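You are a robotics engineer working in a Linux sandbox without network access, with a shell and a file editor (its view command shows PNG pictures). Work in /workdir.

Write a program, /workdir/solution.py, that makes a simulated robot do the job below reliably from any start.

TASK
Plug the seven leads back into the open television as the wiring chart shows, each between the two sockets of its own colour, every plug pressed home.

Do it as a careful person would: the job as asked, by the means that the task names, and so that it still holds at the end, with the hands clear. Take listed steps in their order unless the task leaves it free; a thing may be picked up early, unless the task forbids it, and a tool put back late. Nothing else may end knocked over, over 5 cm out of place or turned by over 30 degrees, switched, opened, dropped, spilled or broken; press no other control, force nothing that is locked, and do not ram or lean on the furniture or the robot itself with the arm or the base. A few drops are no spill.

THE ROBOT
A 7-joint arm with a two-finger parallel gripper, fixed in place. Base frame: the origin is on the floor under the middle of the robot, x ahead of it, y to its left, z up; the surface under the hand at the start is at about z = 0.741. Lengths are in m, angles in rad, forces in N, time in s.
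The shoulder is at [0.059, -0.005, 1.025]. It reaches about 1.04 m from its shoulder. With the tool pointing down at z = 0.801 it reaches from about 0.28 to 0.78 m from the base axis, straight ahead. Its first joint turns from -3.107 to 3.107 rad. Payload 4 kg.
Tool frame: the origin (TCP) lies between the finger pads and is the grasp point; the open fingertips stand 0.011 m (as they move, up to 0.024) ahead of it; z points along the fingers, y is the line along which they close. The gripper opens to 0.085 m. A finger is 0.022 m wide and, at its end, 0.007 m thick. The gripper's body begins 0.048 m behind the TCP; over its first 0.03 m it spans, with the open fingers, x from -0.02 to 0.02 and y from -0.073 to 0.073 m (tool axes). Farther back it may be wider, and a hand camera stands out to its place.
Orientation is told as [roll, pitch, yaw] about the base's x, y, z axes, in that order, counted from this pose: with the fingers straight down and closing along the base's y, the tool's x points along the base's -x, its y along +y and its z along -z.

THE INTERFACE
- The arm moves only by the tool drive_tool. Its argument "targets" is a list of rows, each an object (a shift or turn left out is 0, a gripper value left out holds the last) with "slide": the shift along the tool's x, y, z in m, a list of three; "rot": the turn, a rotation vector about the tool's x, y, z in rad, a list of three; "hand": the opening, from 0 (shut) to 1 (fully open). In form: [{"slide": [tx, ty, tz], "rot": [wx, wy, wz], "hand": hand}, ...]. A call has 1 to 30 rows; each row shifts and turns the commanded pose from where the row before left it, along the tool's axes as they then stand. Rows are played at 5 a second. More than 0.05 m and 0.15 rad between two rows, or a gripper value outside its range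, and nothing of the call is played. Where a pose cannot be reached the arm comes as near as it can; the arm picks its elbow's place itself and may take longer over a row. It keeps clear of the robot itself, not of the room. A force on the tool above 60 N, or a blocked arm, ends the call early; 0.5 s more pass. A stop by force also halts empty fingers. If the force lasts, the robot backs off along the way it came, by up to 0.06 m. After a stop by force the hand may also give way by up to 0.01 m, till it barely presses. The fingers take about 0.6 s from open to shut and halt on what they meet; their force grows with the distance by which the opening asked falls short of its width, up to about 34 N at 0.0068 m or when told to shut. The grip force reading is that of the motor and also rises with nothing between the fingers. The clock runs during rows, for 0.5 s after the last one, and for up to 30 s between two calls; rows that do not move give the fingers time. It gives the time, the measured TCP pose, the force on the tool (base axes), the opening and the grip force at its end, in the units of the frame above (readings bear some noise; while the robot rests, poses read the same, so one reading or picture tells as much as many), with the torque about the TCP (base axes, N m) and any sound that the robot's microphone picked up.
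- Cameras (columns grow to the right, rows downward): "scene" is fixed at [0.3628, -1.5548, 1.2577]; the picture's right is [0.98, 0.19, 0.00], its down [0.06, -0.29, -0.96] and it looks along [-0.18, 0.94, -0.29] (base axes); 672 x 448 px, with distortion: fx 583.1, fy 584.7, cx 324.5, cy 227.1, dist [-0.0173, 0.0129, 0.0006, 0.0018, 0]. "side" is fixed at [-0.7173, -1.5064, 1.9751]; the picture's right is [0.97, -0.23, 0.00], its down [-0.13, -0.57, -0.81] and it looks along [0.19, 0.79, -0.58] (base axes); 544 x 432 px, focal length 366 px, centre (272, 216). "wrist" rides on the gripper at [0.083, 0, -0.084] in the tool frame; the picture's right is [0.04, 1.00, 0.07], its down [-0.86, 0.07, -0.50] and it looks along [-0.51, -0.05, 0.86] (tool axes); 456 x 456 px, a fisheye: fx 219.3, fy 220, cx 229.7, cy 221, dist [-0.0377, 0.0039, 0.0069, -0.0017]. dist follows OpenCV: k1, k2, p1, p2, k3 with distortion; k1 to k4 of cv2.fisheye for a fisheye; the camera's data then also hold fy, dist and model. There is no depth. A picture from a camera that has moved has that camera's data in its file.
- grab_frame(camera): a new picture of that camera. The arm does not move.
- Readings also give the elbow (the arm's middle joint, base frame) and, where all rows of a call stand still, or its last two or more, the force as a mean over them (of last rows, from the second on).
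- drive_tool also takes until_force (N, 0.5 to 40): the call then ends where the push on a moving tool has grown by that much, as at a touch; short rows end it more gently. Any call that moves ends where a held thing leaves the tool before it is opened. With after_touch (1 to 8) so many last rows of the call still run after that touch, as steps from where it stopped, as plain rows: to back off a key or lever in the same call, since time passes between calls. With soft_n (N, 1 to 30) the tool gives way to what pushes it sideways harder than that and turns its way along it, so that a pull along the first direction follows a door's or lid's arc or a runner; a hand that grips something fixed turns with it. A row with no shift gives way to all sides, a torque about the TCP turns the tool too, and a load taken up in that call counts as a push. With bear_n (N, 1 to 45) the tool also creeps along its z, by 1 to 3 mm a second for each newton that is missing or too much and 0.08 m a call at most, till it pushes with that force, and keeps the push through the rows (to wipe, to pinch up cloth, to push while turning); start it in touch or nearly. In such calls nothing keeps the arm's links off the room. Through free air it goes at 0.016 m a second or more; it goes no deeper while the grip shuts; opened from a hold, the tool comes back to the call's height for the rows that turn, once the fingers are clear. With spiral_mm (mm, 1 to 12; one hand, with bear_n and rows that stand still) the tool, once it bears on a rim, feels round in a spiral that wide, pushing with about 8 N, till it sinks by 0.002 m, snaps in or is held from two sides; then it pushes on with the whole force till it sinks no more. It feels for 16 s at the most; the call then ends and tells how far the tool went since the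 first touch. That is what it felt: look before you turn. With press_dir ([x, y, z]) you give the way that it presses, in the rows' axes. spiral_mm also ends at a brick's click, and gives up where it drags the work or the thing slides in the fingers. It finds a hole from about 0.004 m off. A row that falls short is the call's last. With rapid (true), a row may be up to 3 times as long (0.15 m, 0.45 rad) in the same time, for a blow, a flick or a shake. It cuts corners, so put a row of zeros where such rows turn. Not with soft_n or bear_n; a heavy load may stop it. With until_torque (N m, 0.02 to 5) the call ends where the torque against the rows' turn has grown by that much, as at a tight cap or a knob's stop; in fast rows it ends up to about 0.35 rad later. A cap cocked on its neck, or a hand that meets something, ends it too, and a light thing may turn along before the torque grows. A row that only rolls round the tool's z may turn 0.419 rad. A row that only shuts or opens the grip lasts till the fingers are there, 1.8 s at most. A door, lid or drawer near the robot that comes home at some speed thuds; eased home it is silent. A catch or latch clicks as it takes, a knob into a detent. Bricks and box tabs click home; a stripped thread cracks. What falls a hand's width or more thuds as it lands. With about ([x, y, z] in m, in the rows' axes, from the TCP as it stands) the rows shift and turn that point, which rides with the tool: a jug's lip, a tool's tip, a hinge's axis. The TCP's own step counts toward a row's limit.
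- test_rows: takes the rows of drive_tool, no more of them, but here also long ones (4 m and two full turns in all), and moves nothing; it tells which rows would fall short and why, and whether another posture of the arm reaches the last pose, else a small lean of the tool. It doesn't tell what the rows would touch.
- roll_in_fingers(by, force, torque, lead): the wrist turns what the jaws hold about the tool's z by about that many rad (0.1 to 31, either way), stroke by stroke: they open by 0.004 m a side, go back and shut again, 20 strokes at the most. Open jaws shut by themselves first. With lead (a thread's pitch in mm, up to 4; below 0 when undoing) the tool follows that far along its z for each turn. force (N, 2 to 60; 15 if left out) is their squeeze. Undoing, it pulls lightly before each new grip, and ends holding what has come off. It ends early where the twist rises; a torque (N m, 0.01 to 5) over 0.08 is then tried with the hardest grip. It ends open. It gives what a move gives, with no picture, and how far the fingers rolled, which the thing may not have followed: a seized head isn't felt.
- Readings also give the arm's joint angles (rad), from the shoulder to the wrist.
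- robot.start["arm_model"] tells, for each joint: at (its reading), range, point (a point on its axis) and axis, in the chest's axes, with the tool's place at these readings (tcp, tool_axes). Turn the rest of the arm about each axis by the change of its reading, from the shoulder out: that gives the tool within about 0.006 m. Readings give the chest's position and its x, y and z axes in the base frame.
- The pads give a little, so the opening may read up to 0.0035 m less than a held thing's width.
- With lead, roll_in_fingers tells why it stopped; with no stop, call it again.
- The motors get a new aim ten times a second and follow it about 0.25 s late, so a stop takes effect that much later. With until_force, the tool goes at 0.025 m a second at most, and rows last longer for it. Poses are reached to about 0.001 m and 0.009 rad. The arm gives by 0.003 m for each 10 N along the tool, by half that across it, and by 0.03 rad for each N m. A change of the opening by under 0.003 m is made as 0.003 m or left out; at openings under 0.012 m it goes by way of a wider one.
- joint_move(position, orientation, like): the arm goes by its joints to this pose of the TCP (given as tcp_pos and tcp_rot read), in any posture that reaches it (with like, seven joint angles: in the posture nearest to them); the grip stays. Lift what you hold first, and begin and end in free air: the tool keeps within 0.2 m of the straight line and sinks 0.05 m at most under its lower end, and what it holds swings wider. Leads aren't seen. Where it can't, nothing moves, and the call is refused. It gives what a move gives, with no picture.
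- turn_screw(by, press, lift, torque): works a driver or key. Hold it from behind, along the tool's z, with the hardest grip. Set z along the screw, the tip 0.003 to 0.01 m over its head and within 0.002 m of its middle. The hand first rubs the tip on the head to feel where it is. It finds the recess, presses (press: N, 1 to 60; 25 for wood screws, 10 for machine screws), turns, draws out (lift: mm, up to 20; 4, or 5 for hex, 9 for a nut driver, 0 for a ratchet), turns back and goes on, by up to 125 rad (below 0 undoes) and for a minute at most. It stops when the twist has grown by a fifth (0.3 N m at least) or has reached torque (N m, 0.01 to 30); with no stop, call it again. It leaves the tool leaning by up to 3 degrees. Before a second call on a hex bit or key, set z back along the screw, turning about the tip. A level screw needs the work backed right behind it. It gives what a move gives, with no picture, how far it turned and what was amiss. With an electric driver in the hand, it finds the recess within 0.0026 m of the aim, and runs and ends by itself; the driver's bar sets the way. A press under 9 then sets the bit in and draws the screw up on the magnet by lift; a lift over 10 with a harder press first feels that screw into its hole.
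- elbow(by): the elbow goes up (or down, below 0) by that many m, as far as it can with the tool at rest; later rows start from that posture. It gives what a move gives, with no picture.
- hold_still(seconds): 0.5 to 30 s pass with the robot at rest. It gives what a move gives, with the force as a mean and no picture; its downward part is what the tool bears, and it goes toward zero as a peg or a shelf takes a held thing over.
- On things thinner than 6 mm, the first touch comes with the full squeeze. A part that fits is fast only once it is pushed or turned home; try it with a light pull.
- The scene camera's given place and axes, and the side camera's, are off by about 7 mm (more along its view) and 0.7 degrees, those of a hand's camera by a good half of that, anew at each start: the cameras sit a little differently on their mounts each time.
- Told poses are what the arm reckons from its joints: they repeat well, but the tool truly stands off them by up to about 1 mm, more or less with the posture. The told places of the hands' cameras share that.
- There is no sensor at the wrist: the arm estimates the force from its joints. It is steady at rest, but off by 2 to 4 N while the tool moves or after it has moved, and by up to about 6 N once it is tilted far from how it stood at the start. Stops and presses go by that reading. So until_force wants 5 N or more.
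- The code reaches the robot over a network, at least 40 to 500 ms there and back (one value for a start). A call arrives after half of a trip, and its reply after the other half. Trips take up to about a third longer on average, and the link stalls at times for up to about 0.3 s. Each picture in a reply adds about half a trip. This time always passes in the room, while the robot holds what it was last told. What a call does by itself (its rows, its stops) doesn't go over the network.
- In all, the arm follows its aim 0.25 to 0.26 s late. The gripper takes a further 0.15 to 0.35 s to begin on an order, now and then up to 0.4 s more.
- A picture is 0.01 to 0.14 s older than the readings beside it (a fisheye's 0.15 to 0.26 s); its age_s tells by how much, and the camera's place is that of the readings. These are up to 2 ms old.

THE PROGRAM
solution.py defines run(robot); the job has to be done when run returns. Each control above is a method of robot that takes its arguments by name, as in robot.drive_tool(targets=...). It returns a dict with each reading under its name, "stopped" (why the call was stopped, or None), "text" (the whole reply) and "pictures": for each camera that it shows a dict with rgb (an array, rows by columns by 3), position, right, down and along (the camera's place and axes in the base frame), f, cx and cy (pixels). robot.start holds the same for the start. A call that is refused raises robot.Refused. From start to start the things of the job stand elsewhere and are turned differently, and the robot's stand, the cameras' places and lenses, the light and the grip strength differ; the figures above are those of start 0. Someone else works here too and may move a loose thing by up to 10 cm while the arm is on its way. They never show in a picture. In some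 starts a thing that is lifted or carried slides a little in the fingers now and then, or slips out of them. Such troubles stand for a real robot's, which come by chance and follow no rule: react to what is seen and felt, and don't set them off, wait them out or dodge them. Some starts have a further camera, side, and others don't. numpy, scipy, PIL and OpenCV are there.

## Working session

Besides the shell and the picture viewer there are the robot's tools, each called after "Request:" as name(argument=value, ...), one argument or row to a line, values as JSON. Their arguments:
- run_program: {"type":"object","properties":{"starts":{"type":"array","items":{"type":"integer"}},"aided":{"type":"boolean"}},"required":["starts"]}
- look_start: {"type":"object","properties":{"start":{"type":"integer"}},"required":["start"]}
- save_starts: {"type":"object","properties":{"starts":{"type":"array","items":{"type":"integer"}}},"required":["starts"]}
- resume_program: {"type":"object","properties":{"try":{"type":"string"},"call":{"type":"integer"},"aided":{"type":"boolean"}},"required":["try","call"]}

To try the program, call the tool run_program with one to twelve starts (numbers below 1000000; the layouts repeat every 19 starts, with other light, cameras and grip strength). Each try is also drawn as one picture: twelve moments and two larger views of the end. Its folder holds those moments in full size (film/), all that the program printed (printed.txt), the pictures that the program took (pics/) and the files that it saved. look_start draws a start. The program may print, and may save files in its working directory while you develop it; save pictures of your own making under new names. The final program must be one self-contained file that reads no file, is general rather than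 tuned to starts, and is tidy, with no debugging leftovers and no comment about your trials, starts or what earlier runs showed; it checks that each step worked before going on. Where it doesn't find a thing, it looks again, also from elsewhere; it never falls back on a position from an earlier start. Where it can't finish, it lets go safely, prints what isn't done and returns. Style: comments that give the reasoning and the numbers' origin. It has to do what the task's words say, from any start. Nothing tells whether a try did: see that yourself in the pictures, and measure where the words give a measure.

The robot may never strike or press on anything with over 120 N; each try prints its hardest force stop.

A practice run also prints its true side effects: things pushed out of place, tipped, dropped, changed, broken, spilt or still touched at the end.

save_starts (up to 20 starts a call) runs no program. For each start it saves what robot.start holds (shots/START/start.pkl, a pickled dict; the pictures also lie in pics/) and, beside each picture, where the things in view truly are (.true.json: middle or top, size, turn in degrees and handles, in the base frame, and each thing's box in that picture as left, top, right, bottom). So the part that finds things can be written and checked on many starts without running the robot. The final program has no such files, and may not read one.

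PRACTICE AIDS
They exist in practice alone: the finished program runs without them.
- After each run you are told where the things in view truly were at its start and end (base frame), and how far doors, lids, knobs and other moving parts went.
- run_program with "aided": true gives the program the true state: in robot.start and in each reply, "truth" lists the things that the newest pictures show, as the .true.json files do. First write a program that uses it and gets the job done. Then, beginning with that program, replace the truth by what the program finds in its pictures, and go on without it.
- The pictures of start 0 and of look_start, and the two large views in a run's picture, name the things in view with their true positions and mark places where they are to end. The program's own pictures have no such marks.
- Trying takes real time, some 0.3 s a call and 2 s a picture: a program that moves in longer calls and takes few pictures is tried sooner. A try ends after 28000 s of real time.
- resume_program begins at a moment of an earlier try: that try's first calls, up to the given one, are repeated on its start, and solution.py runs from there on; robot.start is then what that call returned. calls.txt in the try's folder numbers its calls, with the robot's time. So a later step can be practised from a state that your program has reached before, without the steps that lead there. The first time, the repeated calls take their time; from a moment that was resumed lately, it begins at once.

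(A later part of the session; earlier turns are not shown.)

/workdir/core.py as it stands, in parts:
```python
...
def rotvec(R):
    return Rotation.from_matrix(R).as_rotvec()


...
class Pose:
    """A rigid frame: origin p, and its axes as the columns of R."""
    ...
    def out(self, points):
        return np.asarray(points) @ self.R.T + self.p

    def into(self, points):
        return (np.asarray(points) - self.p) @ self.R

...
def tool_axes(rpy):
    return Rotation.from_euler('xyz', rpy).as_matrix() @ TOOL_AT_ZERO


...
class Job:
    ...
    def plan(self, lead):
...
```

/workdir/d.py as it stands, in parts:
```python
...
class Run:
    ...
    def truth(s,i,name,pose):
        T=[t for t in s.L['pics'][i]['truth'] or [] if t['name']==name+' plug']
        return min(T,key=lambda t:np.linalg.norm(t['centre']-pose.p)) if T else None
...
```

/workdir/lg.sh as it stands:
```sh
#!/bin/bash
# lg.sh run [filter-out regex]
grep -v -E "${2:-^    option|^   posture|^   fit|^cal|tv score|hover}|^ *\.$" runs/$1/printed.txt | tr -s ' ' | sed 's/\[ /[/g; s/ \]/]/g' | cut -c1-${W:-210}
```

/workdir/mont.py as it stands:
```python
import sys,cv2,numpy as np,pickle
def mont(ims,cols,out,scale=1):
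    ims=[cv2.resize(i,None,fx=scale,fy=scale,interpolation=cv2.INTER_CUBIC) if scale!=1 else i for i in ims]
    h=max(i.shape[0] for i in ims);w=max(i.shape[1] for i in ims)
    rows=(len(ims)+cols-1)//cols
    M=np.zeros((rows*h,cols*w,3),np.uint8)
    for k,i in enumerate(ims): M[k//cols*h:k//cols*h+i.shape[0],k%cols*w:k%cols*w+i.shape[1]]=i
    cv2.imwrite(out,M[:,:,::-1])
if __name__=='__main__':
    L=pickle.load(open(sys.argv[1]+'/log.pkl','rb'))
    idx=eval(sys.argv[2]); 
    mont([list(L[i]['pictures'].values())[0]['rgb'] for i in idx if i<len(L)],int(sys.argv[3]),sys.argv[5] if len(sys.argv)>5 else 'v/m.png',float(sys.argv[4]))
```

```bash
cd /workdir; for s in 0 1 2 3 4 5 6 7; do echo "### $s"; grep -E "^==|lead:|^seated|^END|Error|Setback|^slots" runs/011_start$s/printed.txt | sed -E 's/ real [0-9]+ cpu [0-9]+//; s/^== //; s/ t [0-9.]+//; s/pic /p/; s/call /c/' | tr '\n' ';' ; echo; tail -2 runs/011_start$s/printed.txt | head -1 ; done; ./lg.sh 011_start7 '^ *\.$' | tail -32
```

```text
### 0
green 0 p11 c38;green 1 p19 c87;red 0 p27 c132;red 1 p35 c188;red lead: its plug did not snap in;red 1 p43 c261;red lead: its plug did not snap in;red 1 p52 c339;red lead: the pads did not close flat on its plug;red 1 p60 c372;red lead: its plug is not to be seen;blue 0 p70 c406;blue 1 p78 c450;yellow 0 p87 c505;yellow 1 p95 c553;pink 0 p103 c601;pink 1 p111 c647;pink lead: its plug did not snap in;pink 1 p119 c725;brown 0 p127 c776;brown 1 p135 c825;brown 1 p141 c856;brown 1 p147 c885;brown 1 p153 c916;white 0 p159 c945;white 1 p167 c993;slots {7: 4, 13: 4, 0: 1};red 1 p181 c1067;red lead: its plug is not to be seen;red 1 p191 c1099;red lead: its plug is not to be seen;red 1 p201 c1133;red lead: its plug is not to be seen;red 1 p211 c1167;red lead: its plug is not to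 be seen;red 1 p221 c1199;red lead: its plug is not to be seen;brown 1 p231 c1231;brown 1 p237 c1260;brown lead: its plug did not snap in;brown 1 p247 c1334;brown lead: its plug is not to be seen;brown 1 p257 c1366;brown lead: its plug is not to be seen;brown 1 p267 c1400;brown lead: its plug is not to be seen;slots {7: 5};seated {'green': 2, 'red': 1, 'blue': 2, 'yellow': 2, 'pink': 2, 'brown': 1, 'white': 2};END p283 c1456;
END pic 283 call 1456 real 3075 cpu 173
### 1
green 0 p12 c41;green 1 p20 c89;red 0 p30 c146;red lead: its plug did not snap in;red 0 p38 c233;red lead: its plug did not snap in;red 0 p46 c310;red 1 p54 c358;red lead: there is no way to take its plug;red 1 p58 c372;red lead: there is no way to take its plug;blue 0 p62 c384;blue lead: its plug did not snap in;blue 0 p70 c507;blue lead: its plug did not snap in;blue 0 p80 c589;blue lead: the arm did not get over its plug;blue 0 p84 c608;blue lead: its plug went out of sight;blue 0 p90 c637;yellow 0 p98 c677;yellow 1 p106 c727;yellow lead: its plug did not snap in;yellow 1 p114 c801;pink 0 p122 c848;pink lead: its plug did not snap in;pink 0 p130 c920;pink 1 p138 c965;brown 0 p146 c1017;brown 1 p154 c1069;white 0 p162 c1116;white 1 p170 c1164;slots {7: 6, 8: 7, 9: 6, 10: 1, 13: 1, 5: 1};red 1 p185 c1244;red lead: there is no way to take its plug;red 1 p189 c1256;red lead: there is no way to take its plug;red 1 p193 c1268;red lead: there is no way to take its plug;red 1 p197 c1280;red lead: there is no way to take its plug;red 1 p201 c1292;red lead: there is no way to take its plug;blue 0 p205 c1304;blue lead: there is no way to take its plug;blue 0 p209 c1316;blue lead: there is no way to take its plug;blue 0 p210 c1319;blue lead: there is no way to take its plug;blue 0 p211 c1322;blue lead: there is no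 way to take its plug;blue 0 p212 c1325;blue lead: there is no way to take its plug;slots {7: 6, 8: 7, 9: 6, 3: 1, 13: 1};seated {'green': 2, 'red': 1, 'blue': 0, 'yellow': 2, 'pink': 2, 'brown': 2, 'white': 2};END p220 c1351;
END pic 220 call 1351 real 3021 cpu 167
### 2
green 0 p12 c41;green lead: its plug did not snap in;green 0 p20 c116;green 1 p28 c164;green lead: its plug did not snap in;green 1 p36 c243;red 0 p44 c317;red 1 p52 c363;red lead: its plug did not snap in;red 1 p60 c436;blue 0 p68 c488;blue lead: its plug did not snap in;blue 0 p76 c572;blue lead: its plug did not snap in;blue 0 p85 c648;blue lead: its plug did not snap in;blue 0 p93 c726;blue 1 p101 c775;yellow 0 p109 c822;yellow 1 p118 c873;pink 0 p126 c919;pink lead: its plug did not snap in;pink 0 p134 c1002;pink lead: the lead was held back or lost on the way;pink 0 p152 c1070;pink 1 p171 c1162;pink lead: there is no way to take its plug;pink 1 p175 c1174;pink lead: there is no way to take its plug;brown 0 p179 c1186;brown lead: its plug did not snap in;brown 0 p188 c1254;brown 0 p203 c1320;brown 1 p211 c1367;brown 1 p217 c1400;white 0 p223 c1431;white 1 p231 c1481;white lead: the fingers closed on nothing;white 1 p237 c1509;slots {11: 6, 13: 5, 10: 1, 9: 1};pink 1 p252 c1576;pink lead: there is no way to take its plug;pink 1 p256 c1588;pink lead: there is no way to take its plug;pink 1 p260 c1600;pink lead: there is no way to take its plug;pink 1 p264 c1612;pink lead: there is no way to take its plug;pink 1 p268 c1624;pink lead: there is no way to take its plug;brown 1 p272 c1636;slots {11: 5, 13: 4, 9: 1};seated {'green': 2, 'red': 2, 'blue': 2, 'yellow': 2, 'pink': 1, 'brown': 2, 'white': 2};END p286 c1704;
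END pic 286 call 1704 real 3862 cpu 214
### 3
green 0 p12 c45;green 1 p20 c114;green lead: its plug did not snap in;green 1 p28 c195;green lead: its plug is not where it was expected;green 1 p32 c207;green lead: its plug is not where it was expected;green 1 p45 c250;green lead: its plug is not to be seen;red 0 p55 c284;red 1 p63 c334;red lead: its plug did not snap in;red 1 p71 c408;blue 0 p79 c457;blue 1 p87 c503;yellow 0 p95 c552;yellow 0 p101 c586;yellow 1 p109 c629;pink 0 p118 c680;pink 1 p126 c733;brown 0 p134 c786;brown 1 p142 c832;brown 1 p148 c861;white 0 p156 c907;white 1 p164 c957;slots {4: 4, 0: 1, 8: 1};green 1 p179 c1029;slots {};seated {'green': 2, 'red': 2, 'blue': 2, 'yellow': 2, 'pink': 2, 'brown': 2, 'white': 2};END p202 c1128;
END pic 202 call 1128 real 2420 cpu 144
### 4
green 0 p12 c43;green lead: its plug did not snap in;green 0 p20 c119;green 1 p28 c171;red 0 p36 c220;red 1 p44 c270;blue 0 p52 c316;blue lead: its plug did not snap in;blue 0 p60 c391;blue 1 p68 c436;blue lead: its plug did not snap in;blue 1 p78 c515;yellow 0 p86 c559;yellow 1 p94 c631;pink 0 p102 c678;pink 1 p110 c733;brown 0 p118 c807;brown lead: the lead was held back or lost on the way;brown 0 p126 c846;brown lead: there is no way to take its plug;brown 0 p137 c885;brown lead: there is no way to take its plug;brown 0 p138 c888;brown lead: there is no way to take its plug;brown 0 p139 c891;brown lead: there is no way to take its plug;white 0 p140 c894;white 1 p148 c954;white lead: the fingers closed on nothing;white 1 p156 c988;slots {0: 1, 13: 4, 12: 3, 2: 1};brown 0 p171 c1067;brown lead: there is no way to take its plug;brown 0 p172 c1070;brown lead: there is no way to take its plug;brown 0 p173 c1073;brown lead: there is no way to take its plug;brown 0 p174 c1076;brown lead: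 there is no way to take its plug;brown 0 p175 c1079;brown lead: there is no way to take its plug;slots {0: 1, 13: 5, 12: 3};seated {'green': 2, 'red': 2, 'blue': 2, 'yellow': 2, 'pink': 2, 'brown': 0, 'white': 2};END p183 c1107;
END pic 183 call 1107 real 2526 cpu 131
### 5
green 0 p12 c43;green 1 p20 c109;red 0 p28 c152;red 1 p36 c198;blue 0 p44 c246;blue 1 p52 c293;yellow 0 p61 c343;yellow 1 p69 c390;pink 0 p77 c435;pink 1 p85 c487;pink lead: its plug did not snap in;pink 1 p93 c570;pink lead: its plug did not snap in;pink 1 p103 c648;brown 0 p111 c692;brown 1 p119 c740;brown lead: the arm did not get over its plug;brown 1 p123 c757;brown lead: its plug is not where it was expected;brown 1 p127 c769;brown lead: its plug is not to be seen;brown 1 p137 c801;brown lead: its plug is not to be seen;white 0 p147 c839;white 1 p155 c885;slots {13: 6, 0: 1, 10: 1};brown 1 p170 c955;brown lead: its plug is not to be seen;brown 1 p180 c993;brown lead: its plug is not to be seen;brown 1 p190 c1027;brown lead: its plug is not to be seen;brown 1 p200 c1065;brown lead: its plug is not to be seen;brown 1 p210 c1099;brown lead: its plug is not to be seen;slots {13: 6};seated {'green': 2, 'red': 2, 'blue': 2, 'yellow': 2, 'pink': 2, 'brown': 1, 'white': 2};END p227 c1162;
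END pic 227 call 1162 real 2380 cpu 158
### 6
green 0 p11 c38;green 1 p19 c86;green lead: there is no way to take its plug;green 1 p23 c98;green lead: there is no way to take its plug;green 1 p27 c110;green lead: the fingers closed on nothing;green 1 p35 c144;red 0 p45 c207;red 1 p53 c257;red 1 p59 c286;red lead: its plug did not snap in;red 1 p67 c361;blue 0 p75 c407;blue 1 p83 c455;yellow 0 p91 c498;yellow 1 p99 c567;yellow lead: there is no way to take its plug;yellow 1 p103 c583;yellow lead: there is no way to take its plug;yellow 1 p107 c597;yellow lead: there is no way to take its plug;yellow 1 p111 c611;yellow lead: there is no way to take its plug;pink 0 p115 c625;pink 1 p123 c675;pink lead: its plug did not snap in;pink 1 p131 c758;brown 0 p139 c802;brown 1 p147 c849;brown lead: the fingers closed on nothing;brown 1 p153 c877;brown lead: its plug is not where it was expected;brown 1 p157 c891;brown lead: the fingers closed on nothing;brown 1 p174 c954;brown lead: its plug is not where it was expected;white 0 p178 c966;white 1 p186 c1014;slots {3: 6, 13: 5, 12: 1};yellow 1 p200 c1078;yellow lead: there is no way to take its plug;yellow 1 p204 c1092;yellow lead: there is no way to take its plug;yellow 1 p208 c1104;yellow lead: there is no way to take its plug;yellow 1 p212 c1116;yellow lead: there is no way to take its plug;yellow 1 p216 c1128;yellow lead: there is no way to take its plug;brown 1 p220 c1142;brown lead: its plug is not to be seen;brown 1 p230 c1176;brown lead: its plug is not where it was expected;brown 1 p243 c1217;brown lead: its plug is not where it was expected;brown 1 p256 c1260;brown lead: its plug is not to be seen;brown 1 p266 c1294;brown lead: the fingers closed on nothing;slots {3: 6, 13: 5, 12: 1};seated {'green': 2, 'red': 2, 'blue': 2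, 'yellow': 1, 'pink': 2, 'brown': 1, 'white': 2};END p289 c1379;
END pic 289 call 1379 real 2660 cpu 263
### 7
    raise Setback('the television is not to be seen');<run_path>.Setback: the television is not to be seen;END p5 c18;
END pic 5 call 18 real 39 cpu 11
tv score 0.72 13
tv score 0.72 11
tv score 0.7 12
tv score 0.69 12
tv score 0.67 10
tv score 0.65 8
tv score 0.64 6
tv score 0.62 5
tv score 0.61 6
tv score 0.59 6
tv score 0.59 7
tv score 0.57 4
tv score 0.57 4
tv score 0.55 4
tv score 0.55 7
tv score 0.54 4
tv score 0.53 6
tv score 0.52 3
tv score 0.52 3
tv score 0.52 1
Traceback (most recent call last):
 File "solution.py", line 1927, in run
 _run(_Spy(robot))
 ~~~~^^^^^^^^^^^^^
 File "solution.py", line 1875, in run
 job.survey()
 ~~~~~~~~~~^^
 File "solution.py", line 1457, in survey
 raise Setback('the television is not to be seen')
<run_path>.Setback: the television is not to be seen

END pic 5 call 18 real 39 cpu 11
```

View /workdir/runs/011_start3/film.png

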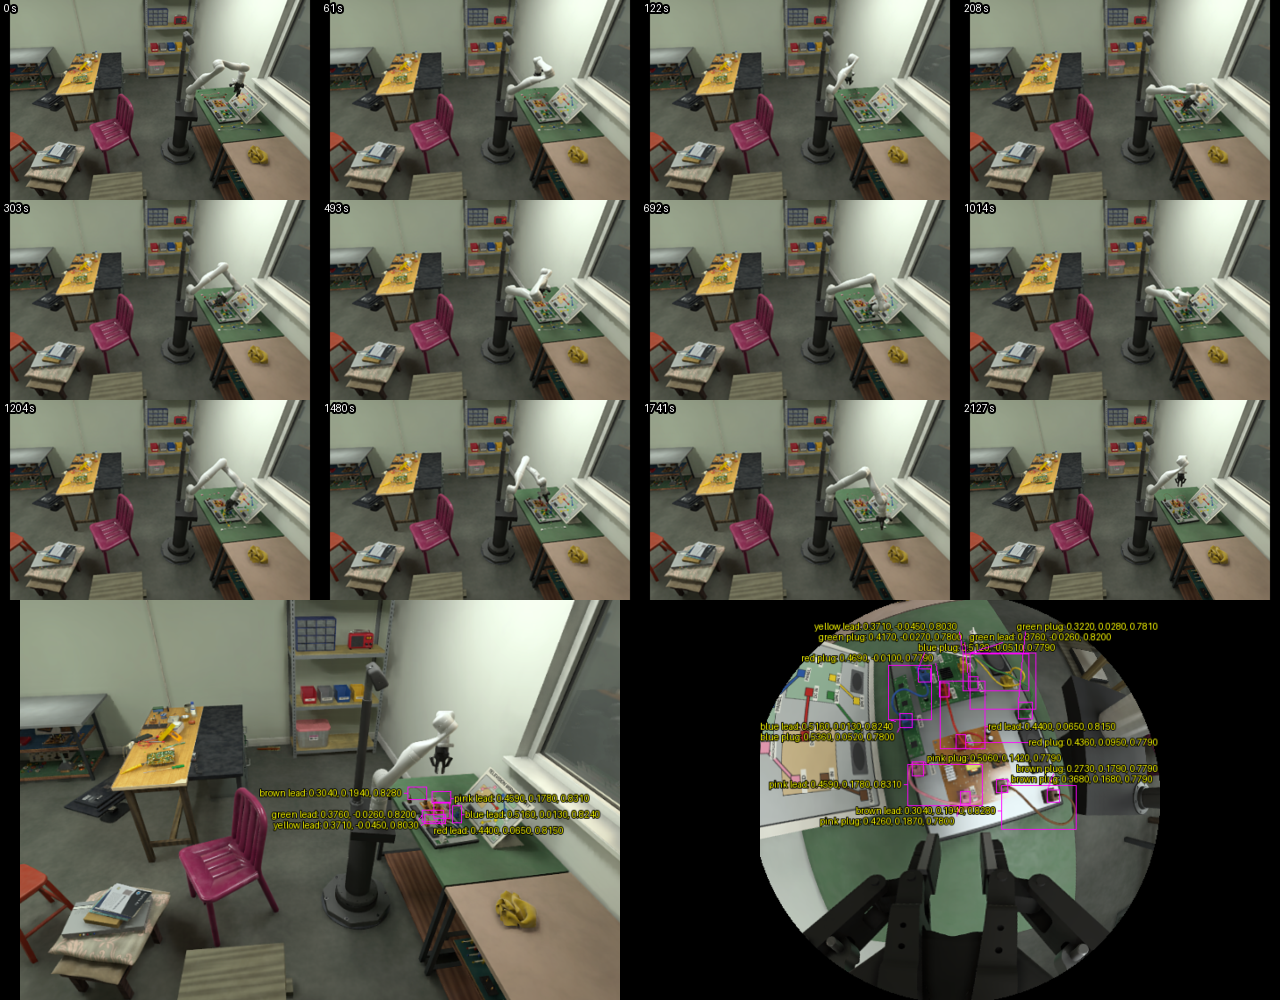

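```bash
cd /workdir && cat > pr.py <<'EOF'
import re,sys
# compact table of presses
def nums(s): return [float(x) for x in re.findall(r'-?\d+\.?\d*(?:e-?\d+)?',s)]
for run in sys.argv[1:]:
    cur=None; out=[]
    for l in open(f'runs/{run}/printed.txt'):
        t=l.strip()
        if t.startswith('=='):
            cur=dict(name=' '.join(t.split()[1:3]),call=t.split()[8],ev=[],plan='',held=''); out.append(cur)
        elif cur is None: continue
        elif t.startswith('plan') and 'none' not in t:
            cur['plan']='w%s s%s'%(re.search(r' w (\d+)',t)[1],re.search(r'slant (-?\d+)',t)[1])
        elif t.startswith('held'):
            m=re.search(r'TRUE-est \[(.*)\] tilt (.*)',t); cur['held']=('T[%s]t%s'%(','.join('%.0f'%x for x in nums(m[1])),m[2])) if m else ''
        elif t.startswith('level'): cur['ev'].append('L%.1f'%nums(t)[0])
        elif t.startswith('feel'): n=nums(t); cur['ev'].append('(%.1f,%.1f)%.1f'%(n[0],n[1],n[3]))
        elif t.startswith('pushed'): n=nums(t); cur['ev'].append('P%.1f%s'%(-n[2],'!' if 'True' in t else ''))
    for c in out:
        if c['ev']:
            ev=c['ev']; 
            if len(ev)>9: ev=ev[:5]+['..%d..'%len(ev)]+ev[-3:]
            print(run[-1],c['name'],c['plan'],c['held'],' '.join(ev))
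EOF
python3 pr.py 011_start0 011_start1 011_start2
```

```text
0 green 0 w18 s27 T[1,1,0]t1 L-0.2 (0.6,0.1)1.3 P8.3!
0 green 1 w18 s45 T[2,-0,0]t1 L0.2 (0.2,-0.4)1.6 P8.3!
0 red 0 w18 s27 T[1,-0,0]t1 L0.7 (0.3,0.7)0.7 (-0.0,-1.0)0.3 (-1.2,0.9)0.1 (2.5,-0.2)-0.4 (-2.4,0.0)0.8 P7.4!
0 red 1 w18 s39 T[1,-0,-0]t1 L0.2 (0.8,0.2)0.7 (0.2,0.1)0.3 (-1.2,-0.5)0.5 (2.5,-0.6)-0.3 ..19.. (0.6,2.7)-0.7 (2.7,-0.1)-0.2 (-1.4,-2.9)-0.2
0 red 1 w18 s-42 T[2,-1,2]t5 L-1.5 (0.3,0.6)0.7 (-1.2,-1.0)0.6 (1.1,-0.4)-0.2 (-1.7,0.9)0.2 ..19.. (-1.6,-2.8)0.1 (6.2,-1.1)0.1 (-0.1,-1.0)0.5
0 blue 0 w18 s27 T[1,-0,-0]t4 L-0.1 (-0.1,-0.5)1.6 P7.7!
0 blue 1 w18 s21 T[2,0,-0]t2 L-1.0 (-0.4,1.0)0.6 (-0.2,0.3)1.0 P7.7!
0 yellow 0 w18 s27 T[66,-163,-40]t67 L0.1 (0.1,0.1)1.1 P8.1!
0 yellow 1 w18 s-45  L2.2 L0.1 (-0.0,-0.6)1.4 P7.5!
0 pink 0 w18 s27 T[1,-1,-0]t1 L0.7 (0.2,0.5)1.4 P7.8!
0 pink 1 w18 s25 T[1,-0,-0]t1 L0.3 (0.0,-0.3)0.5 (-0.7,0.9)0.4 (2.4,-0.8)-0.2 (-2.4,-0.6)-0.2 ..19.. (-4.7,-2.0)-0.0 (5.5,0.5)-0.1 (-4.8,1.8)-0.2
0 pink 1 w12 s18 T[1,0,-0]t1 L0.1 (0.5,0.1)0.9 P8.1!
0 brown 0 w18 s36 T[1,-0,-1]t1 L0.1 (-0.2,0.1)1.2 P7.3!
0 white 0 w18 s27  L-0.1 (-0.6,-1.3)0.7 (-0.4,-0.3)1.1 P7.4!
0 white 1 w18 s33  L-1.2 (0.3,-0.3)1.0 P13.5!
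0 brown 1 w12 s-45 T[9,-2,2]t6 L-6.8 (-1.2,-0.6)0.3 (0.3,1.8)1.2 P4.1 P14.8
1 green 0 w18 s36 T[1,0,0]t1 L0.3 (-0.3,-0.2)1.0 P7.9!
1 green 1 w18 s-45 T[-3,-0,1]t5 L3.2 L0.9 (0.4,-0.2)1.1 P8.1!
1 red 0 w18 s32 T[0,0,-0]t2 L0.7 (0.3,0.6)0.5 (-1.0,-0.2)0.3 (0.9,-0.5)0.1 (3.1,0.7)-0.3 ..18.. (-4.8,0.5)0.7 (4.7,-0.3)1.1 P3.8
1 red 0 w18 s21 T[0,0,-1]t2 L0.1 (-0.4,0.2)0.5 (1.3,0.6)0.2 (-1.8,0.5)-0.1 (1.3,-1.2)0.0 ..19.. (-4.4,0.7)-0.3 (3.8,-1.4)-0.2 (1.7,-0.4)0.1
1 red 0 w18 s18 T[0,0,-0]t0 L0.8 (0.7,-0.9)0.8 P7.8!
1 blue 0 w18 s27 T[-1,0,1]t1 L1.1 (-0.3,-0.3)0.2 (1.4,-0.9)0.7 (1.5,0.1)0.6 (-2.2,0.8)-0.3 ..22.. (-4.8,1.7)1.5 P11.8 P16.8
1 blue 0 w18 s16 T[-1,-0,-1]t1 L1.1 (1.6,0.6)0.2 (-0.9,-0.3)0.1 (1.6,-0.1)0.6 (-0.2,0.8)-0.1 ..19.. (-4.8,-0.7)0.0 (2.2,1.5)0.5 (-0.2,-0.4)-0.1
1 yellow 0 w18 s-45 T[-1,1,-0]t2 L1.9 L-0.1 (-0.1,-0.2)0.9 P8.8!
1 yellow 1 w12 s-54 T[2,-1,1]t3 L-2.4 (-0.5,0.2)0.5 (0.6,-1.9)0.4 (-0.5,1.3)0.5 (0.5,-0.2)0.6 ..19.. (1.9,3.0)0.1 (2.4,-2.2)0.1 (-1.3,-4.0)0.3
1 yellow 1 w12 s18 T[-3,-1,0]t1 L3.1 L1.6 (0.1,-0.4)0.8 P8.0!
1 pink 0 w18 s27 T[1,1,0]t10 L-0.8 (0.7,0.4)0.5 (-1.1,-0.1)-0.1 (1.9,-0.0)1.6 P4.0 P7.0
1 pink 0 w18 s18 T[1,1,0]t1 L0.2 (-0.0,0.5)0.9 P7.8!
1 pink 1 w12 s48 T[2,1,-0]t5 L-0.7 (0.6,0.1)0.5 (-0.6,-1.1)0.4 (0.1,1.4)0.9 P7.4!
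1 brown 0 w18 s48 T[0,0,1]t8 L-0.1 (-0.0,0.6)0.5 (1.7,0.6)0.1 (-1.1,-0.6)0.8 P8.1!
1 brown 1 w18 s-45 T[5,-0,-0]t1 L-3.9 (0.2,-0.9)1.4 P7.7!
1 white 0 w18 s27 T[68,168,-24]t85 L0.8 (1.4,0.4)0.8 P7.7!
1 white 1 w12 s39 T[0,0,-1]t1 L0.1 (0.2,0.2)0.4 (0.4,-1.6)0.1 (0.1,2.5)-0.1 (-1.5,0.3)-0.1 (-0.7,-2.2)-0.3 (0.9,0.2)0.8 P8.0!
2 green 0 w18 s35 T[1,0,0]t1 L0.1 (-0.5,0.2)0.7 (2.0,-0.2)-0.2 (-0.0,-1.6)0.2 (-1.6,-0.2)0.5 ..19.. (-3.3,-1.5)0.5 (4.4,1.3)-0.2 (-4.0,3.1)-0.1
2 green 0 w18 s21 T[1,-0,1]t2 L-0.1 (1.1,-0.7)0.1 (-0.2,-0.2)1.1 P8.4!
2 green 1 w18 s-52 T[-2,0,-0]t2 L1.6 (0.5,0.7)0.4 (-0.7,-1.0)0.7 (-0.8,0.3)0.5 (1.5,-0.1)-0.4 ..19.. (3.6,-1.7)-0.2 (-4.1,-2.0)0.1 (-5.1,0.2)0.3
2 green 1 w18 s36 T[-1,0,2]t1 L1.3 (0.1,0.1)-0.9 (-1.7,0.1)0.6 (2.0,-0.4)-0.9 (0.3,-1.8)-0.8 ..16.. (-2.5,2.1)-0.2 (-3.5,-0.5)0.8 P7.2!
2 red 0 w18 s33 T[1,0,0]t1 L0.7 (0.1,0.4)1.0 P7.8!
2 red 1 w18 s32 T[0,-0,0]t1 L0.5 (0.2,0.5)0.7 (-0.3,-0.9)0.5 (-1.1,-0.0)0.3 (2.6,-0.4)-0.3 ..19.. (-5.4,0.5)0.2 (-3.0,2.9)0.1 (3.8,2.0)-0.0
2 red 1 w12 s36 T[1,1,-1]t1 L0.0 (-0.3,-0.0)0.6 (-0.4,2.5)-0.1 (0.2,-1.9)-0.1 (0.1,-0.3)1.0 P7.9!
2 blue 0 w18 s35 T[-0,0,3]t4 L0.7 (0.0,-0.7)0.3 (-0.6,0.6)0.1 (1.6,-0.1)0.2 (-1.9,-0.3)-0.1 (0.9,1.2)-0.2 (3.4,0.1)0.9 P12.3 P6.1
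2 blue 0 w18 s18 T[1,0,0]t1 L0.0 (-0.3,-0.1)0.5 (2.1,-0.5)0.1 (-1.1,0.6)0.7 (1.9,0.1)-0.3 ..19.. (-3.3,-2.5)-0.1 (0.4,2.2)0.0 (-3.6,0.3)-0.2
2 blue 0 w12 s-46 T[4,-4,-1]t4 L-2.9 (-0.1,0.5)0.3 (0.1,-1.2)0.2 (-0.1,2.1)-0.1 (1.4,0.8)-0.3 ..19.. (-1.7,0.4)0.3 (2.1,-0.4)-0.4 (-0.2,-5.6)-0.5
2 blue 0 w12 s33 T[1,-1,-1]t4 L-2.1 (-0.2,-0.4)0.8 P8.2!
2 blue 1 w18 s-45 T[-1,-0,1]t3 L0.2 (-0.3,0.5)1.0 P8.1!
2 yellow 0 w18 s39 T[1,0,1]t2 L0.4 (-0.2,-0.6)0.8 P8.0!
2 yellow 1 w18 s-45  L-1.7 (-0.4,0.0)1.3 P7.9!
2 pink 0 w18 s27 T[1,0,1]t1 L0.2 (0.1,-0.2)0.5 (-1.9,0.7)-0.1 (1.7,-0.5)-0.0 (-0.8,1.0)-0.3 ..13.. (2.2,-1.7)1.0 P5.2 P5.4
2 pink 0 w12 s45 T[2,-3,0]t8 L-0.9 (-0.0,0.4)0.3 (-0.6,-1.5)0.6 (-0.1,1.9)0.6 (1.4,-0.5)-0.5 (0.4,-2.8)-0.4 (-1.3,0.6)1.3 P8.4!
2 brown 0 w18 s-57 T[-4,-1,-1]t9 L1.8 (0.5,0.6)2.6 P5.6 P5.1
2 brown 0 w18 s27 T[-0,1,1]t0 L1.1 (0.6,-0.3)0.0 (-1.5,-0.7)1.2 P7.8!
2 white 0 w18 s27  L0.3 (0.0,-0.1)1.0 P8.2!
2 white 1 w18 s30  L-1.1 (0.7,-0.5)0.9 P8.0!
2 brown 1 w12 s-45 T[1,-0,2]t2 L-0.1 (0.5,0.7)0.1 (-0.5,-1.3)0.8 P7.6!
```

```bash
cd /workdir && python3 pr.py 011_start3 011_start4 011_start5 011_start6 | cut -c1-170; cat > pp.py <<'EOF'
import re,sys,numpy as np
import cv2
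def nums(s): return [float(x) for x in re.findall(r'-?\d+\.?\d*(?:e-?\d+)?',s)]
ims=[]
for run in sys.argv[1:]:
    im=np.full((260,300,3),255,np.uint8); tr=[]
    for f in range(0,50,10): cv2.line(im,(0,250-f*5),(300,250-f*5),(220,220,220))
    for z in range(0,12,2): cv2.line(im,(10+z*25,0),(10+z*25,260),(220,220,220))
    for l in open(f'runs/{run}/printed.txt'):
        t=l.strip()
        if t.startswith('feel'): d0=nums(t)[3]; tr=[(d0,7,False)]
        elif t.startswith('push '): n=nums(t); tr.append((d0-n[2],n[5],'True' in t))
        elif t.startswith('pushed') and 'again' not in t:
            ok='True' in t
            for a,b in zip(tr,tr[1:]):
                cv2.line(im,(int(10+a[0]*25),int(250-a[1]*5)),(int(10+b[0]*25),int(250-b[1]*5)),((0,160,0) if b[2] else (200,0,0)) if ok else (0,0,255),1,cv2.LINE_AA)
    cv2.putText(im,run,(5,15),0,0.5,(0,0,0)); ims.append(im)
while len(ims)%4: ims.append(ims[0]*0)
cv2.imwrite('v/m.png',np.vstack([np.hstack(ims[i:i+4]) for i in range(0,len(ims),4)]))
EOF
python3 pp.py 011_start{0,1,2,3,4,5,6}
```

```text
3 green 0 w18 s27 T[-1,1,2]t2 L0.8 (-1.1,-0.4)1.1 P14.1 P4.7!
3 green 1 w18 s-46 T[-4,-0,0]t4 L2.7 L0.8 (-0.5,-0.6)0.6 (0.9,0.5)1.2 P12.3 P14.8
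3 red 0 w18 s27 T[-0,1,1]t1 L-0.3 (0.2,-0.0)0.0 (-2.0,0.1)1.6 P7.9!
3 red 1 w12 s49 T[0,1,-0]t1 L-0.1 (-0.1,-0.3)-0.2 (-0.2,1.9)0.7 (0.1,-2.6)-0.1 (1.0,0.3)0.2 ..19.. (-1.6,3.0)0.3 (2.1,3.8)0.0 (-3.0,-1.8)0.1
3 red 1 w12 s21 T[0,1,-0]t1 L-0.3 (0.3,-0.3)0.3 (-0.3,1.0)0.9 P8.0!
3 blue 0 w18 s-51 T[-1,-1,-0]t1 L2.2 L-0.0 (-0.0,-0.5)1.0 P7.9!
3 blue 1 w18 s-51 T[5,-1,-1]t2 L-4.8 (1.0,0.1)0.2 (-1.5,0.2)1.6 P7.7!
3 yellow 0 w18 s18 T[0,0,1]t0 L0.4 (-0.6,0.1)1.4 P7.9!
3 yellow 1 w18 s-45 T[-5,0,0]t1 L3.4 L0.5 (-0.9,0.8)1.2 P7.8!
3 pink 0 w18 s27 T[-0,1,2]t1 L0.0 (0.8,0.6)0.2 (-0.3,0.1)1.0 P7.7!
3 pink 1 w18 s21 T[1,1,0]t1 L-1.0 (-0.1,0.1)0.5 (1.9,0.1)-0.1 (-3.0,-0.5)-0.0 (-0.2,-0.1)0.8 P7.8!
3 brown 0 w18 s39 T[-0,0,2]t0 L0.1 (-0.7,0.6)1.4 P7.7!
3 brown 1 w18 s-45 T[-1,1,-0]t1 L0.7 (-0.0,-0.4)0.8 P8.0!
3 white 0 w18 s27  L0.0 (-0.5,-0.7)0.8 P8.3!
3 white 1 w18 s27  L0.8 (1.0,-0.5)0.8 P7.7!
3 green 1 w18 s36 T[-0,0,1]t2 L-0.3 (-0.5,0.3)1.2 P8.1!
4 green 0 w18 s24 T[3,1,-3]t5 L-1.8 (-0.1,0.2)0.1 (1.4,-0.2)0.6 (-1.1,0.1)-0.3 (-3.0,0.6)-0.1 ..19.. (5.7,-0.5)-0.2 (-5.4,1.3)0.0 (-1.9,-1.7)0.1
4 green 0 w18 s18 T[2,-2,-0]t3 L-0.2 (-0.4,-0.5)0.7 (1.8,0.1)-0.0 (-0.7,1.7)-0.3 (-2.3,0.1)-0.0 (0.0,0.5)0.8 P8.0!
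4 green 1 w18 s-45 T[-3,-0,1]t2 L2.9 L1.1 (-0.3,0.1)0.8 P8.3!
4 red 0 w18 s27 T[2,0,-3]t3 L-1.4 (0.1,0.5)-0.1 (-1.4,-0.0)-0.4 (2.9,-0.5)0.8 P7.3!
4 red 1 w18 s45 T[0,0,0]t0 L1.0 (-0.2,-0.2)1.3 P8.1!
4 blue 0 w18 s26 T[-1,1,2]t6 L-0.5 (-0.3,0.3)0.1 (1.2,0.2)0.2 (-1.9,-0.6)0.4 (0.2,-1.6)0.2 ..19.. (3.3,1.2)-0.2 (-0.3,-0.4)0.1 (0.3,3.1)-0.3
4 blue 0 w18 s18 T[1,0,0]t2 L0.0 (-0.8,0.1)1.3 P7.7!
4 blue 1 w18 s27 T[2,-1,-0]t2 L-0.9 (0.3,-0.3)0.4 (-0.6,0.5)0.3 (3.1,-0.7)-0.4 (-2.4,-1.3)0.0 ..19.. (-4.0,1.9)0.0 (-1.1,-3.2)-0.0 (-4.5,-2.0)0.1
4 blue 1 w18 s18 T[-1,-0,3]t1 L1.6 (-1.2,-1.2)1.0 P7.6!
4 yellow 0 w18 s27 T[1,0,1]t9 L0.5 (0.4,0.3)-0.1 (-2.2,-0.4)0.0 (1.2,-0.6)0.5 (-1.7,1.0)-0.0 (-1.6,-1.0)-0.1 (3.4,-0.1)1.2 P6.2 P5.0!
4 yellow 1 w18 s-48 T[-1,-0,0]t3 L2.2 L0.2 (-0.5,-0.3)1.2 P7.5!
4 pink 0 w18 s27 T[2,1,-4]t6 L-1.5 (0.2,-1.5)0.2 (0.6,0.7)0.1 (-1.2,0.4)0.1 (2.3,-0.6)0.8 P7.8!
4 pink 1 w18 s24 T[1,-1,0]t1 L0.1 (0.7,-0.6)0.6 (-1.1,0.0)-0.2 (1.2,0.7)0.7 (-2.9,-0.1)-0.7 ..16.. (4.8,-0.5)0.0 (-0.5,-0.4)1.1 P7.5!
4 white 0 w18 s27 T[-0,0,2]t1 L0.5 (0.2,0.0)0.9 P1.3 (-2.6,-1.1)1.8 P9.0!
4 white 1 w18 s27 T[0,0,2]t1 L0.1 (-0.8,0.0)0.5 (0.3,0.5)0.5 (1.9,0.5)0.3 (1.5,-1.0)0.1 (-2.2,-0.5)1.3 P7.9!
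5 green 0 w18 s27 T[2,-0,-2]t18 L-2.8 (-0.2,0.2)0.7 (1.3,0.1)0.2 (-2.1,-0.1)1.2 P15.6 P2.7!
5 green 1 w18 s42 T[0,0,1]t1 L0.3 (-0.4,0.0)1.4 P7.8!
5 red 0 w18 s36 T[-1,0,0]t0 L0.3 (-0.1,0.6)1.9 P7.7!
5 red 1 w18 s36 T[0,-0,-2]t0 L0.2 (0.1,0.0)0.1 (-2.4,0.0)1.4 P8.0!
5 blue 0 w18 s27 T[-0,-0,1]t3 L0.3 (-0.6,0.4)1.3 P8.2!
5 blue 1 w18 s21 T[0,1,-0]t2 L-0.6 (-0.4,-0.4)1.2 P8.3!
5 yellow 0 w18 s33 T[-0,0,-0]t3 L0.6 (-0.5,-0.5)1.2 P8.0!
5 yellow 1 w18 s21 T[0,-0,-1]t2 L-0.4 (0.2,0.1)1.1 P7.7!
5 pink 0 w18 s27 T[1,1,2]t7 L-0.4 (-0.1,-0.1)0.2 (2.4,-0.4)1.3 P7.7!
5 pink 1 w12 s-62 T[0,-1,1]t3 L-1.7 (0.4,-0.8)-0.1 (-0.2,1.0)0.1 (-1.7,-0.4)0.6 (0.1,-2.6)-0.1 (-0.2,2.2)1.0 P11.7 P15.2
5 pink 1 w12 s44 T[3,-4,3]t9 L-2.9 (-0.6,0.6)0.0 (0.5,-0.6)0.1 (0.2,1.3)0.1 (-1.1,-1.6)-0.1 ..19.. (-3.0,-1.0)0.1 (1.4,-4.3)0.1 (1.2,4.9)0.1
5 pink 1 w18 s36 T[0,-0,0]t2 L-0.1 (0.9,0.1)0.9 P7.8!
5 brown 0 w18 s-57 T[-2,-0,1]t4 L1.2 (0.8,0.3)0.2 (-1.9,0.5)1.4 P7.6!
5 white 0 w18 s27  L1.3 (-0.7,0.5)1.1 P7.7!
5 white 1 w18 s33 T[-1,-0,-1]t1 L1.5 (1.2,0.0)0.2 (-1.4,-0.5)1.3 P7.9!
6 green 0 w18 s27 T[1,0,0]t2 L-0.3 (-0.5,0.2)1.5 P7.8!
6 green 1 w18 s-45 T[-2,0,0]t0 L2.3 L0.0 (-0.3,0.1)1.4 P6.0 P1.9!
6 red 0 w18 s36 T[-0,-0,-0]t0 L0.1 (0.3,0.0)0.8 P8.2!
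6 red 1 w18 s32 T[1,-0,-1]t0 L0.3 (-0.3,0.4)0.5 (1.8,-0.2)-0.1 (-1.9,-0.2)0.6 (1.6,-0.9)-0.7 ..19.. (-4.6,0.7)0.6 (4.8,-0.6)-0.2 (1.8,0.7)-0.4
6 red 1 w18 s24 T[-0,1,-1]t1 L-0.2 (0.7,-0.9)0.5 (-0.2,0.5)0.9 P7.2!
6 blue 0 w18 s27 T[-1,1,1]t1 L0.1 (-1.2,-0.3)1.0 P8.0!
6 blue 1 w18 s33 T[0,-0,1]t1 L0.2 (-0.6,-0.6)1.5 P7.6!
6 yellow 0 w18 s-48  L2.9 L0.5 (-0.1,-0.6)0.7 (0.4,0.5)0.5 (-1.9,0.0)-0.5 (1.8,-0.8)1.0 P6.1 P4.8!
6 pink 0 w18 s24 T[1,-1,0]t0 L0.2 (-0.1,0.4)0.8 P8.0!
6 pink 1 w18 s27 T[0,-1,-1]t1 L0.9 (0.4,0.2)0.6 (-1.7,0.1)-0.4 (2.1,0.0)0.4 (0.3,-0.8)-0.4 ..17.. P3.9 (-4.2,-0.7)0.9 P2.8
6 pink 1 w12 s45 T[0,0,0]t3 L0.7 (-0.8,0.0)1.1 P7.6!
6 brown 0 w18 s36 T[-0,0,1]t3 L0.2 (-0.3,0.4)1.4 P8.1!
6 white 0 w18 s27  L0.0 (-0.1,-0.1)0.0 (2.0,-0.1)0.0 (-2.5,-0.0)1.3 P7.8!
6 white 1 w12 s39  L-0.2 (0.0,0.3)0.8 P7.9!
```

View /workdir/v/m.png

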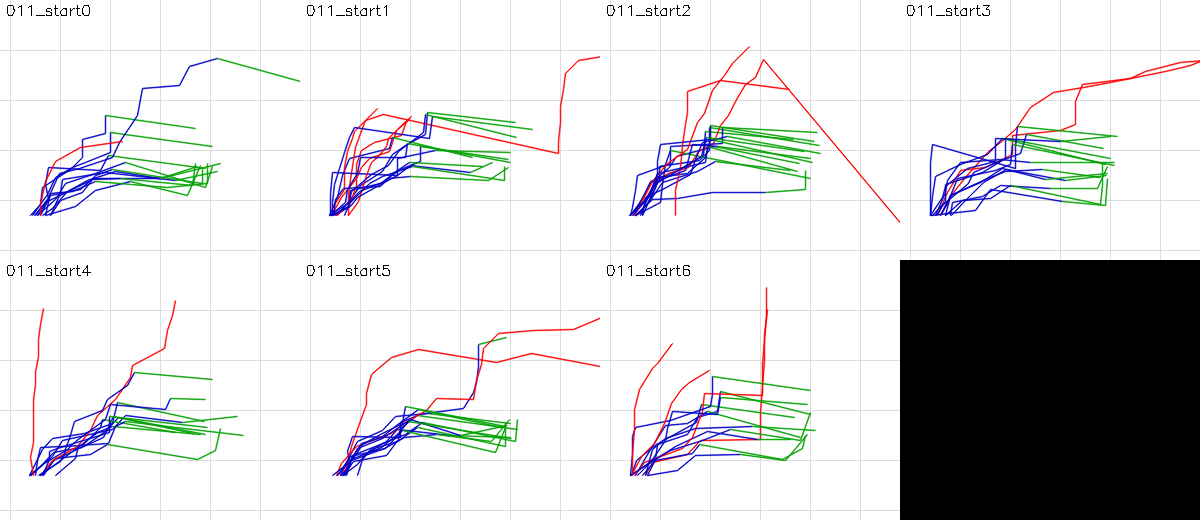

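```bash
cd /workdir && cat > t13.py <<'EOF'
from d import *
# for every insertion: truth tilt & offset in the tool frame at near0.02, near0, held after grip, held at hover
for s in eval(sys.argv[2]):
    r=Run(f'{sys.argv[1]}_start{s}'); line=None
    for e in r.ev:
        if e['tag']=='plan': plan=e; line=''; nh=0
        if e['tag']=='near' and plan['socket'] is not None:
            t=r.truth(e['pic'],e['name'],e['plug'])
            if t: line+=' n%s/%d'%(t.get('tilt'),round(np.degrees(np.arccos(-e['plug'].R[2,0]))))
        if e['tag']=='held':
            st=r.L['pics'][e['pic']]['state']; tool=Pose(st['tcp_pos'],tool_axes(st['tcp_rot']))
            g=tool*e['guess']; t=r.truth(e['pic'],e['name'],g); nh+=1
            if t and np.linalg.norm(t['centre']-g.p)<0.02:
                ph=plan['held']; ax=ph.R[:,0]; B=np.array([ax,(0,1,0),np.cross(ax,(0,1,0))]).T
                f=lambda p:np.round((p-ph.out((0.004,0,0)))@B*1e3,1)
                piv=np.degrees(rotvec(e['seen'].R@ph.R.T)[1])
                tr=f(tool.into(t['centre'])); es=f(e['seen'].out((0.004,0,0)))
                line+=' | t%s/%d true %.1f,%.1f est %.1f,%.1f piv %.0f'%(t.get('tilt'),round(np.degrees(np.arccos(-(tool*ph).R[2,0]))),tr[0],tr[2],es[0],es[2],piv)
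                if nh==2 and (t.get('tilt',0)>=3 or abs(tr[2])>1.4 or abs(tr[0]-es[0])>2):
                    print(s,e['name'],e['pic'],'w%d s%d'%(plan['width']*1e3,np.degrees(np.arctan2(ph.R[0,0],ph.R[2,0]))),line)
EOF
python3 t13.py 011 "range(7)"
```

```text
0 red 51 w18 s-45  n46/46 n46/47 | t46/47 true 1.6,-1.8 est -0.4,-0.5 piv 3 | t5/3 true 2.3,-2.2 est -0.1,-0.6 piv 2
0 blue 77 w18 s27  n90/89 n90/89 | t90/90 true 0.2,0.0 est 0.2,-0.6 piv -1 | t4/1 true 1.2,-0.4 est 0.3,-0.8 piv 1
0 blue 86 w18 s21  n65/66 n75/73 n74/74 | t74/67 true 2.8,0.4 est 0.7,-0.6 piv 7 | t2/7 true 3.1,-0.5 est 0.7,-0.5 piv 5
0 brown 134 w18 s36  n90/90 n90/90 | t90/90 true 1.1,1.6 est -0.1,0.9 piv -0 | t1/0 true 1.0,2.3 est 0.2,0.9 piv -0
0 brown 246 w12 s-44  n73/73 n78/78 n85/83 n86/84 | t90/74 true 9.3,1.0 est 3.1,1.5 piv -12 | t6/12 true 10.6,1.5 est 1.1,1.2 piv -14
1 green 29 w18 s-45  n54/54 n54/55 n54/60 n54/61 | t55/55 true 3.5,2.0 est 1.3,0.6 piv -5 | t5/5 true 2.8,2.2 est 6.1,1.1 piv -4
1 yellow 113 w12 s-54  n76/75 n76/74 | t79/77 true 2.3,-0.8 est -1.5,-0.1 piv 0 | t3/1 true 1.4,-0.6 est -0.5,0.0 piv -2
1 yellow 121 w12 s18  n54/56 n54/54 | t54/57 true 1.9,0.0 est 0.9,0.3 piv -4 | t1/4 true 1.6,0.9 est 5.0,0.4 piv -2
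1 pink 129 w18 s26  n90/89 n90/90 | t90/90 true 0.2,-0.0 est -0.1,0.3 piv -0 | t10/1 true 1.3,-0.6 est 0.4,-0.1 piv 6
1 pink 145 w12 s48  n85/85 n85/86 | t85/88 true -0.5,0.4 est -0.3,0.7 piv -3 | t5/3 true 1.4,-0.4 est -0.3,0.7 piv -3
1 brown 153 w18 s48  n90/88 n90/89 | t90/90 true 0.2,-0.2 est -0.5,-0.1 piv -1 | t8/1 true 0.4,-1.3 est -0.0,-0.2 piv -0
1 brown 161 w18 s-45  n72/72 n72/72 | t72/71 true 1.2,0.1 est -0.4,0.1 piv -0 | t1/1 true 1.1,-0.4 est -4.0,0.1 piv 2
2 green 27 w18 s21  n69/70 n69/69 | t69/69 true 0.3,-1.3 est 0.1,-0.7 piv 0 | t2/0 true 1.2,-1.7 est -0.1,-0.7 piv 0
2 green 35 w18 s-51  n63/65 n63/64 | t64/63 true 0.3,0.2 est 1.1,0.1 piv -1 | t2/1 true -0.1,-0.2 est 2.4,0.1 piv 0
2 blue 75 w18 s36  n90/89 n90/89 | t90/90 true 0.7,-1.2 est 1.7,0.4 piv -1 | t4/1 true 1.1,-2.4 est 1.4,0.3 piv 2
2 blue 92 w12 s-44  n57/62 n57/61 | t58/59 true -1.6,-2.2 est -0.7,-0.4 piv -1 | t4/1 true 1.7,-4.1 est -2.4,-0.4 piv -1
2 blue 100 w12 s33  n90/88 n90/88 | t90/89 true 0.8,0.5 est 0.4,0.4 piv -2 | t4/2 true 2.3,1.0 est 1.1,0.4 piv -0
2 blue 108 w18 s-44  n63/63 n63/62 | t64/63 true 3.3,0.1 est 2.4,-0.3 piv 1 | t3/2 true 2.3,0.5 est 3.3,-0.2 piv 2
2 pink 170 w12 s44  n83/83 n81/84 n78/81 n78/82 | t91/83 true 3.9,1.8 est 2.8,0.2 piv 1 | t8/1 true 4.2,2.8 est 2.5,0.2 piv 2
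2 brown 187 w18 s-57  n90/91 n90/94 n90/99 | t90/91 true -2.0,-0.1 est 1.1,1.2 piv -9 | t9/9 true -1.4,-0.2 est 2.3,1.4 piv -10
3 green 27 w18 s-45  n62/63 n62/66 | t62/63 true -1.2,0.6 est -1.3,-0.1 piv -2 | t4/2 true -0.4,0.6 est 3.2,0.2 piv -1
3 blue 94 w18 s-50  n79/80 n80/80 | t81/80 true -0.0,0.5 est -0.1,0.8 piv 2 | t2/2 true -0.1,0.1 est -4.9,1.1 piv 2
3 yellow 117 w18 s-44  n65/66 n66/67 n66/67 | t66/65 true -2.3,-0.7 est 2.5,-0.8 piv 0 | t1/0 true -2.1,-0.7 est 2.5,-1.0 piv 1
3 pink 125 w18 s26  n90/91 n90/91 | t90/90 true -0.9,-0.8 est 0.3,0.3 piv 1 | t1/1 true 0.3,-1.7 est 0.7,0.1 piv 3
4 green 19 w18 s26  n90/86 n90/86 | t90/90 true 2.0,5.1 est -0.1,0.5 piv -3 | t5/3 true 2.3,4.2 est -0.1,0.6 piv -4
4 green 27 w18 s18  n69/67 n69/67 | t69/68 true 0.2,1.7 est -0.5,1.5 piv -1 | t3/2 true 0.8,1.3 est -0.8,1.5 piv -2
4 green 35 w18 s-45  n62/62 n62/64 | t62/63 true 0.8,0.6 est 0.6,0.1 piv -2 | t2/2 true 0.9,0.8 est 4.1,0.3 piv 1
4 red 43 w18 s26  n90/87 n90/87 | t90/90 true 2.4,4.8 est -0.5,1.1 piv -3 | t3/3 true 2.2,4.4 est -0.1,1.2 piv -4
4 blue 59 w18 s26  n90/89 n90/89 | t90/90 true -0.2,-1.0 est -0.0,0.2 piv -1 | t6/1 true 0.3,-2.6 est 1.1,-0.1 piv 2
4 blue 85 w18 s17  n41/43 n41/42 | t41/50 true -0.8,-1.2 est -0.1,1.1 piv -8 | t1/8 true -0.7,-2.1 est 0.2,1.3 piv -9
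4 yellow 93 w18 s26  n90/90 n90/90 | t90/90 true -0.7,-0.8 est -0.1,-0.1 piv 0 | t9/1 true 0.3,-1.8 est -0.3,-0.3 piv 3
4 yellow 101 w18 s-47  n79/78 n79/78 | t79/79 true 0.3,-0.2 est 4.5,0.1 piv 1 | t3/2 true 1.2,0.3 est 2.4,0.0 piv 2
4 pink 109 w18 s26  n90/88 n90/87 | t90/90 true 2.5,4.8 est -0.2,0.6 piv -3 | t6/3 true 2.0,4.5 est 0.1,0.4 piv 1
4 white 163 w18 s27  n79/78 n79/78 | t79/79 true -0.2,-0.1 est -0.3,0.5 piv -1 | t1/1 true 0.3,-1.5 est 0.3,0.5 piv 1
5 green 19 w18 s27  n90/90 n90/90 | t90/90 true -0.2,-2.2 est 0.0,-0.4 piv 1 | t18/1 true 3.1,1.1 est 1.3,-0.4 piv 1
5 green 27 w18 s42  n57/56 n57/56 | t57/58 true 0.5,-1.4 est 0.1,-0.2 piv -1 | t1/2 true 0.1,-1.5 est 0.0,-0.2 piv -2
5 red 43 w18 s36  n63/64 n65/65 | t65/64 true 1.8,-1.9 est 1.8,-0.8 piv 1 | t0/1 true 2.2,-3.0 est 2.2,-0.9 piv 2
5 blue 51 w18 s27  n90/90 n90/90 | t90/90 true 0.8,-0.1 est 0.6,0.4 piv -0 | t3/0 true 0.5,-1.0 est 0.5,0.2 piv 1
5 yellow 68 w18 s32  n90/90 n90/89 | t90/90 true 1.0,-0.8 est 0.3,-0.0 piv -2 | t3/2 true 0.1,-0.1 est 0.2,-0.1 piv 0
5 pink 84 w18 s26  n90/91 n90/90 | t90/90 true 0.6,-1.9 est 0.1,-0.5 piv -0 | t7/0 true 0.3,-2.6 est -0.3,-0.5 piv 1
5 pink 92 w12 s-57  n75/75 n75/75 | t77/74 true 0.7,-0.5 est -1.5,0.0 piv -5 | t3/4 true -0.0,-0.8 est -0.5,0.1 piv -5
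5 pink 102 w12 s42  n52/54 n62/60 n62/62 | t64/53 true 2.5,5.1 est -0.1,0.0 piv 2 | t9/3 true 3.3,4.5 est 0.6,0.4 piv -4
5 brown 118 w18 s-57  n90/90 n90/91 | t90/90 true -2.2,1.7 est -0.6,0.2 piv 1 | t4/1 true -1.7,1.4 est 0.6,0.4 piv -1
6 green 44 w18 s-45  n66/73 n66/71 n66/73 n66/72 | t70/73 true -6.7,0.3 est -2.5,0.0 piv 2 | t0/3 true -6.5,-0.2 est -4.2,0.0 piv 2
6 pink 138 w12 s45  n50/54 n50/54 | t51/53 true 1.0,-0.7 est 1.3,-0.5 piv 2 | t3/1 true 1.5,-0.1 est 1.4,-0.4 piv 0
6 brown 146 w18 s36  n90/89 n90/89 | t90/90 true 0.6,0.5 est 0.2,0.8 piv -2 | t3/2 true 0.4,-0.1 est 0.7,0.7 piv -1
```

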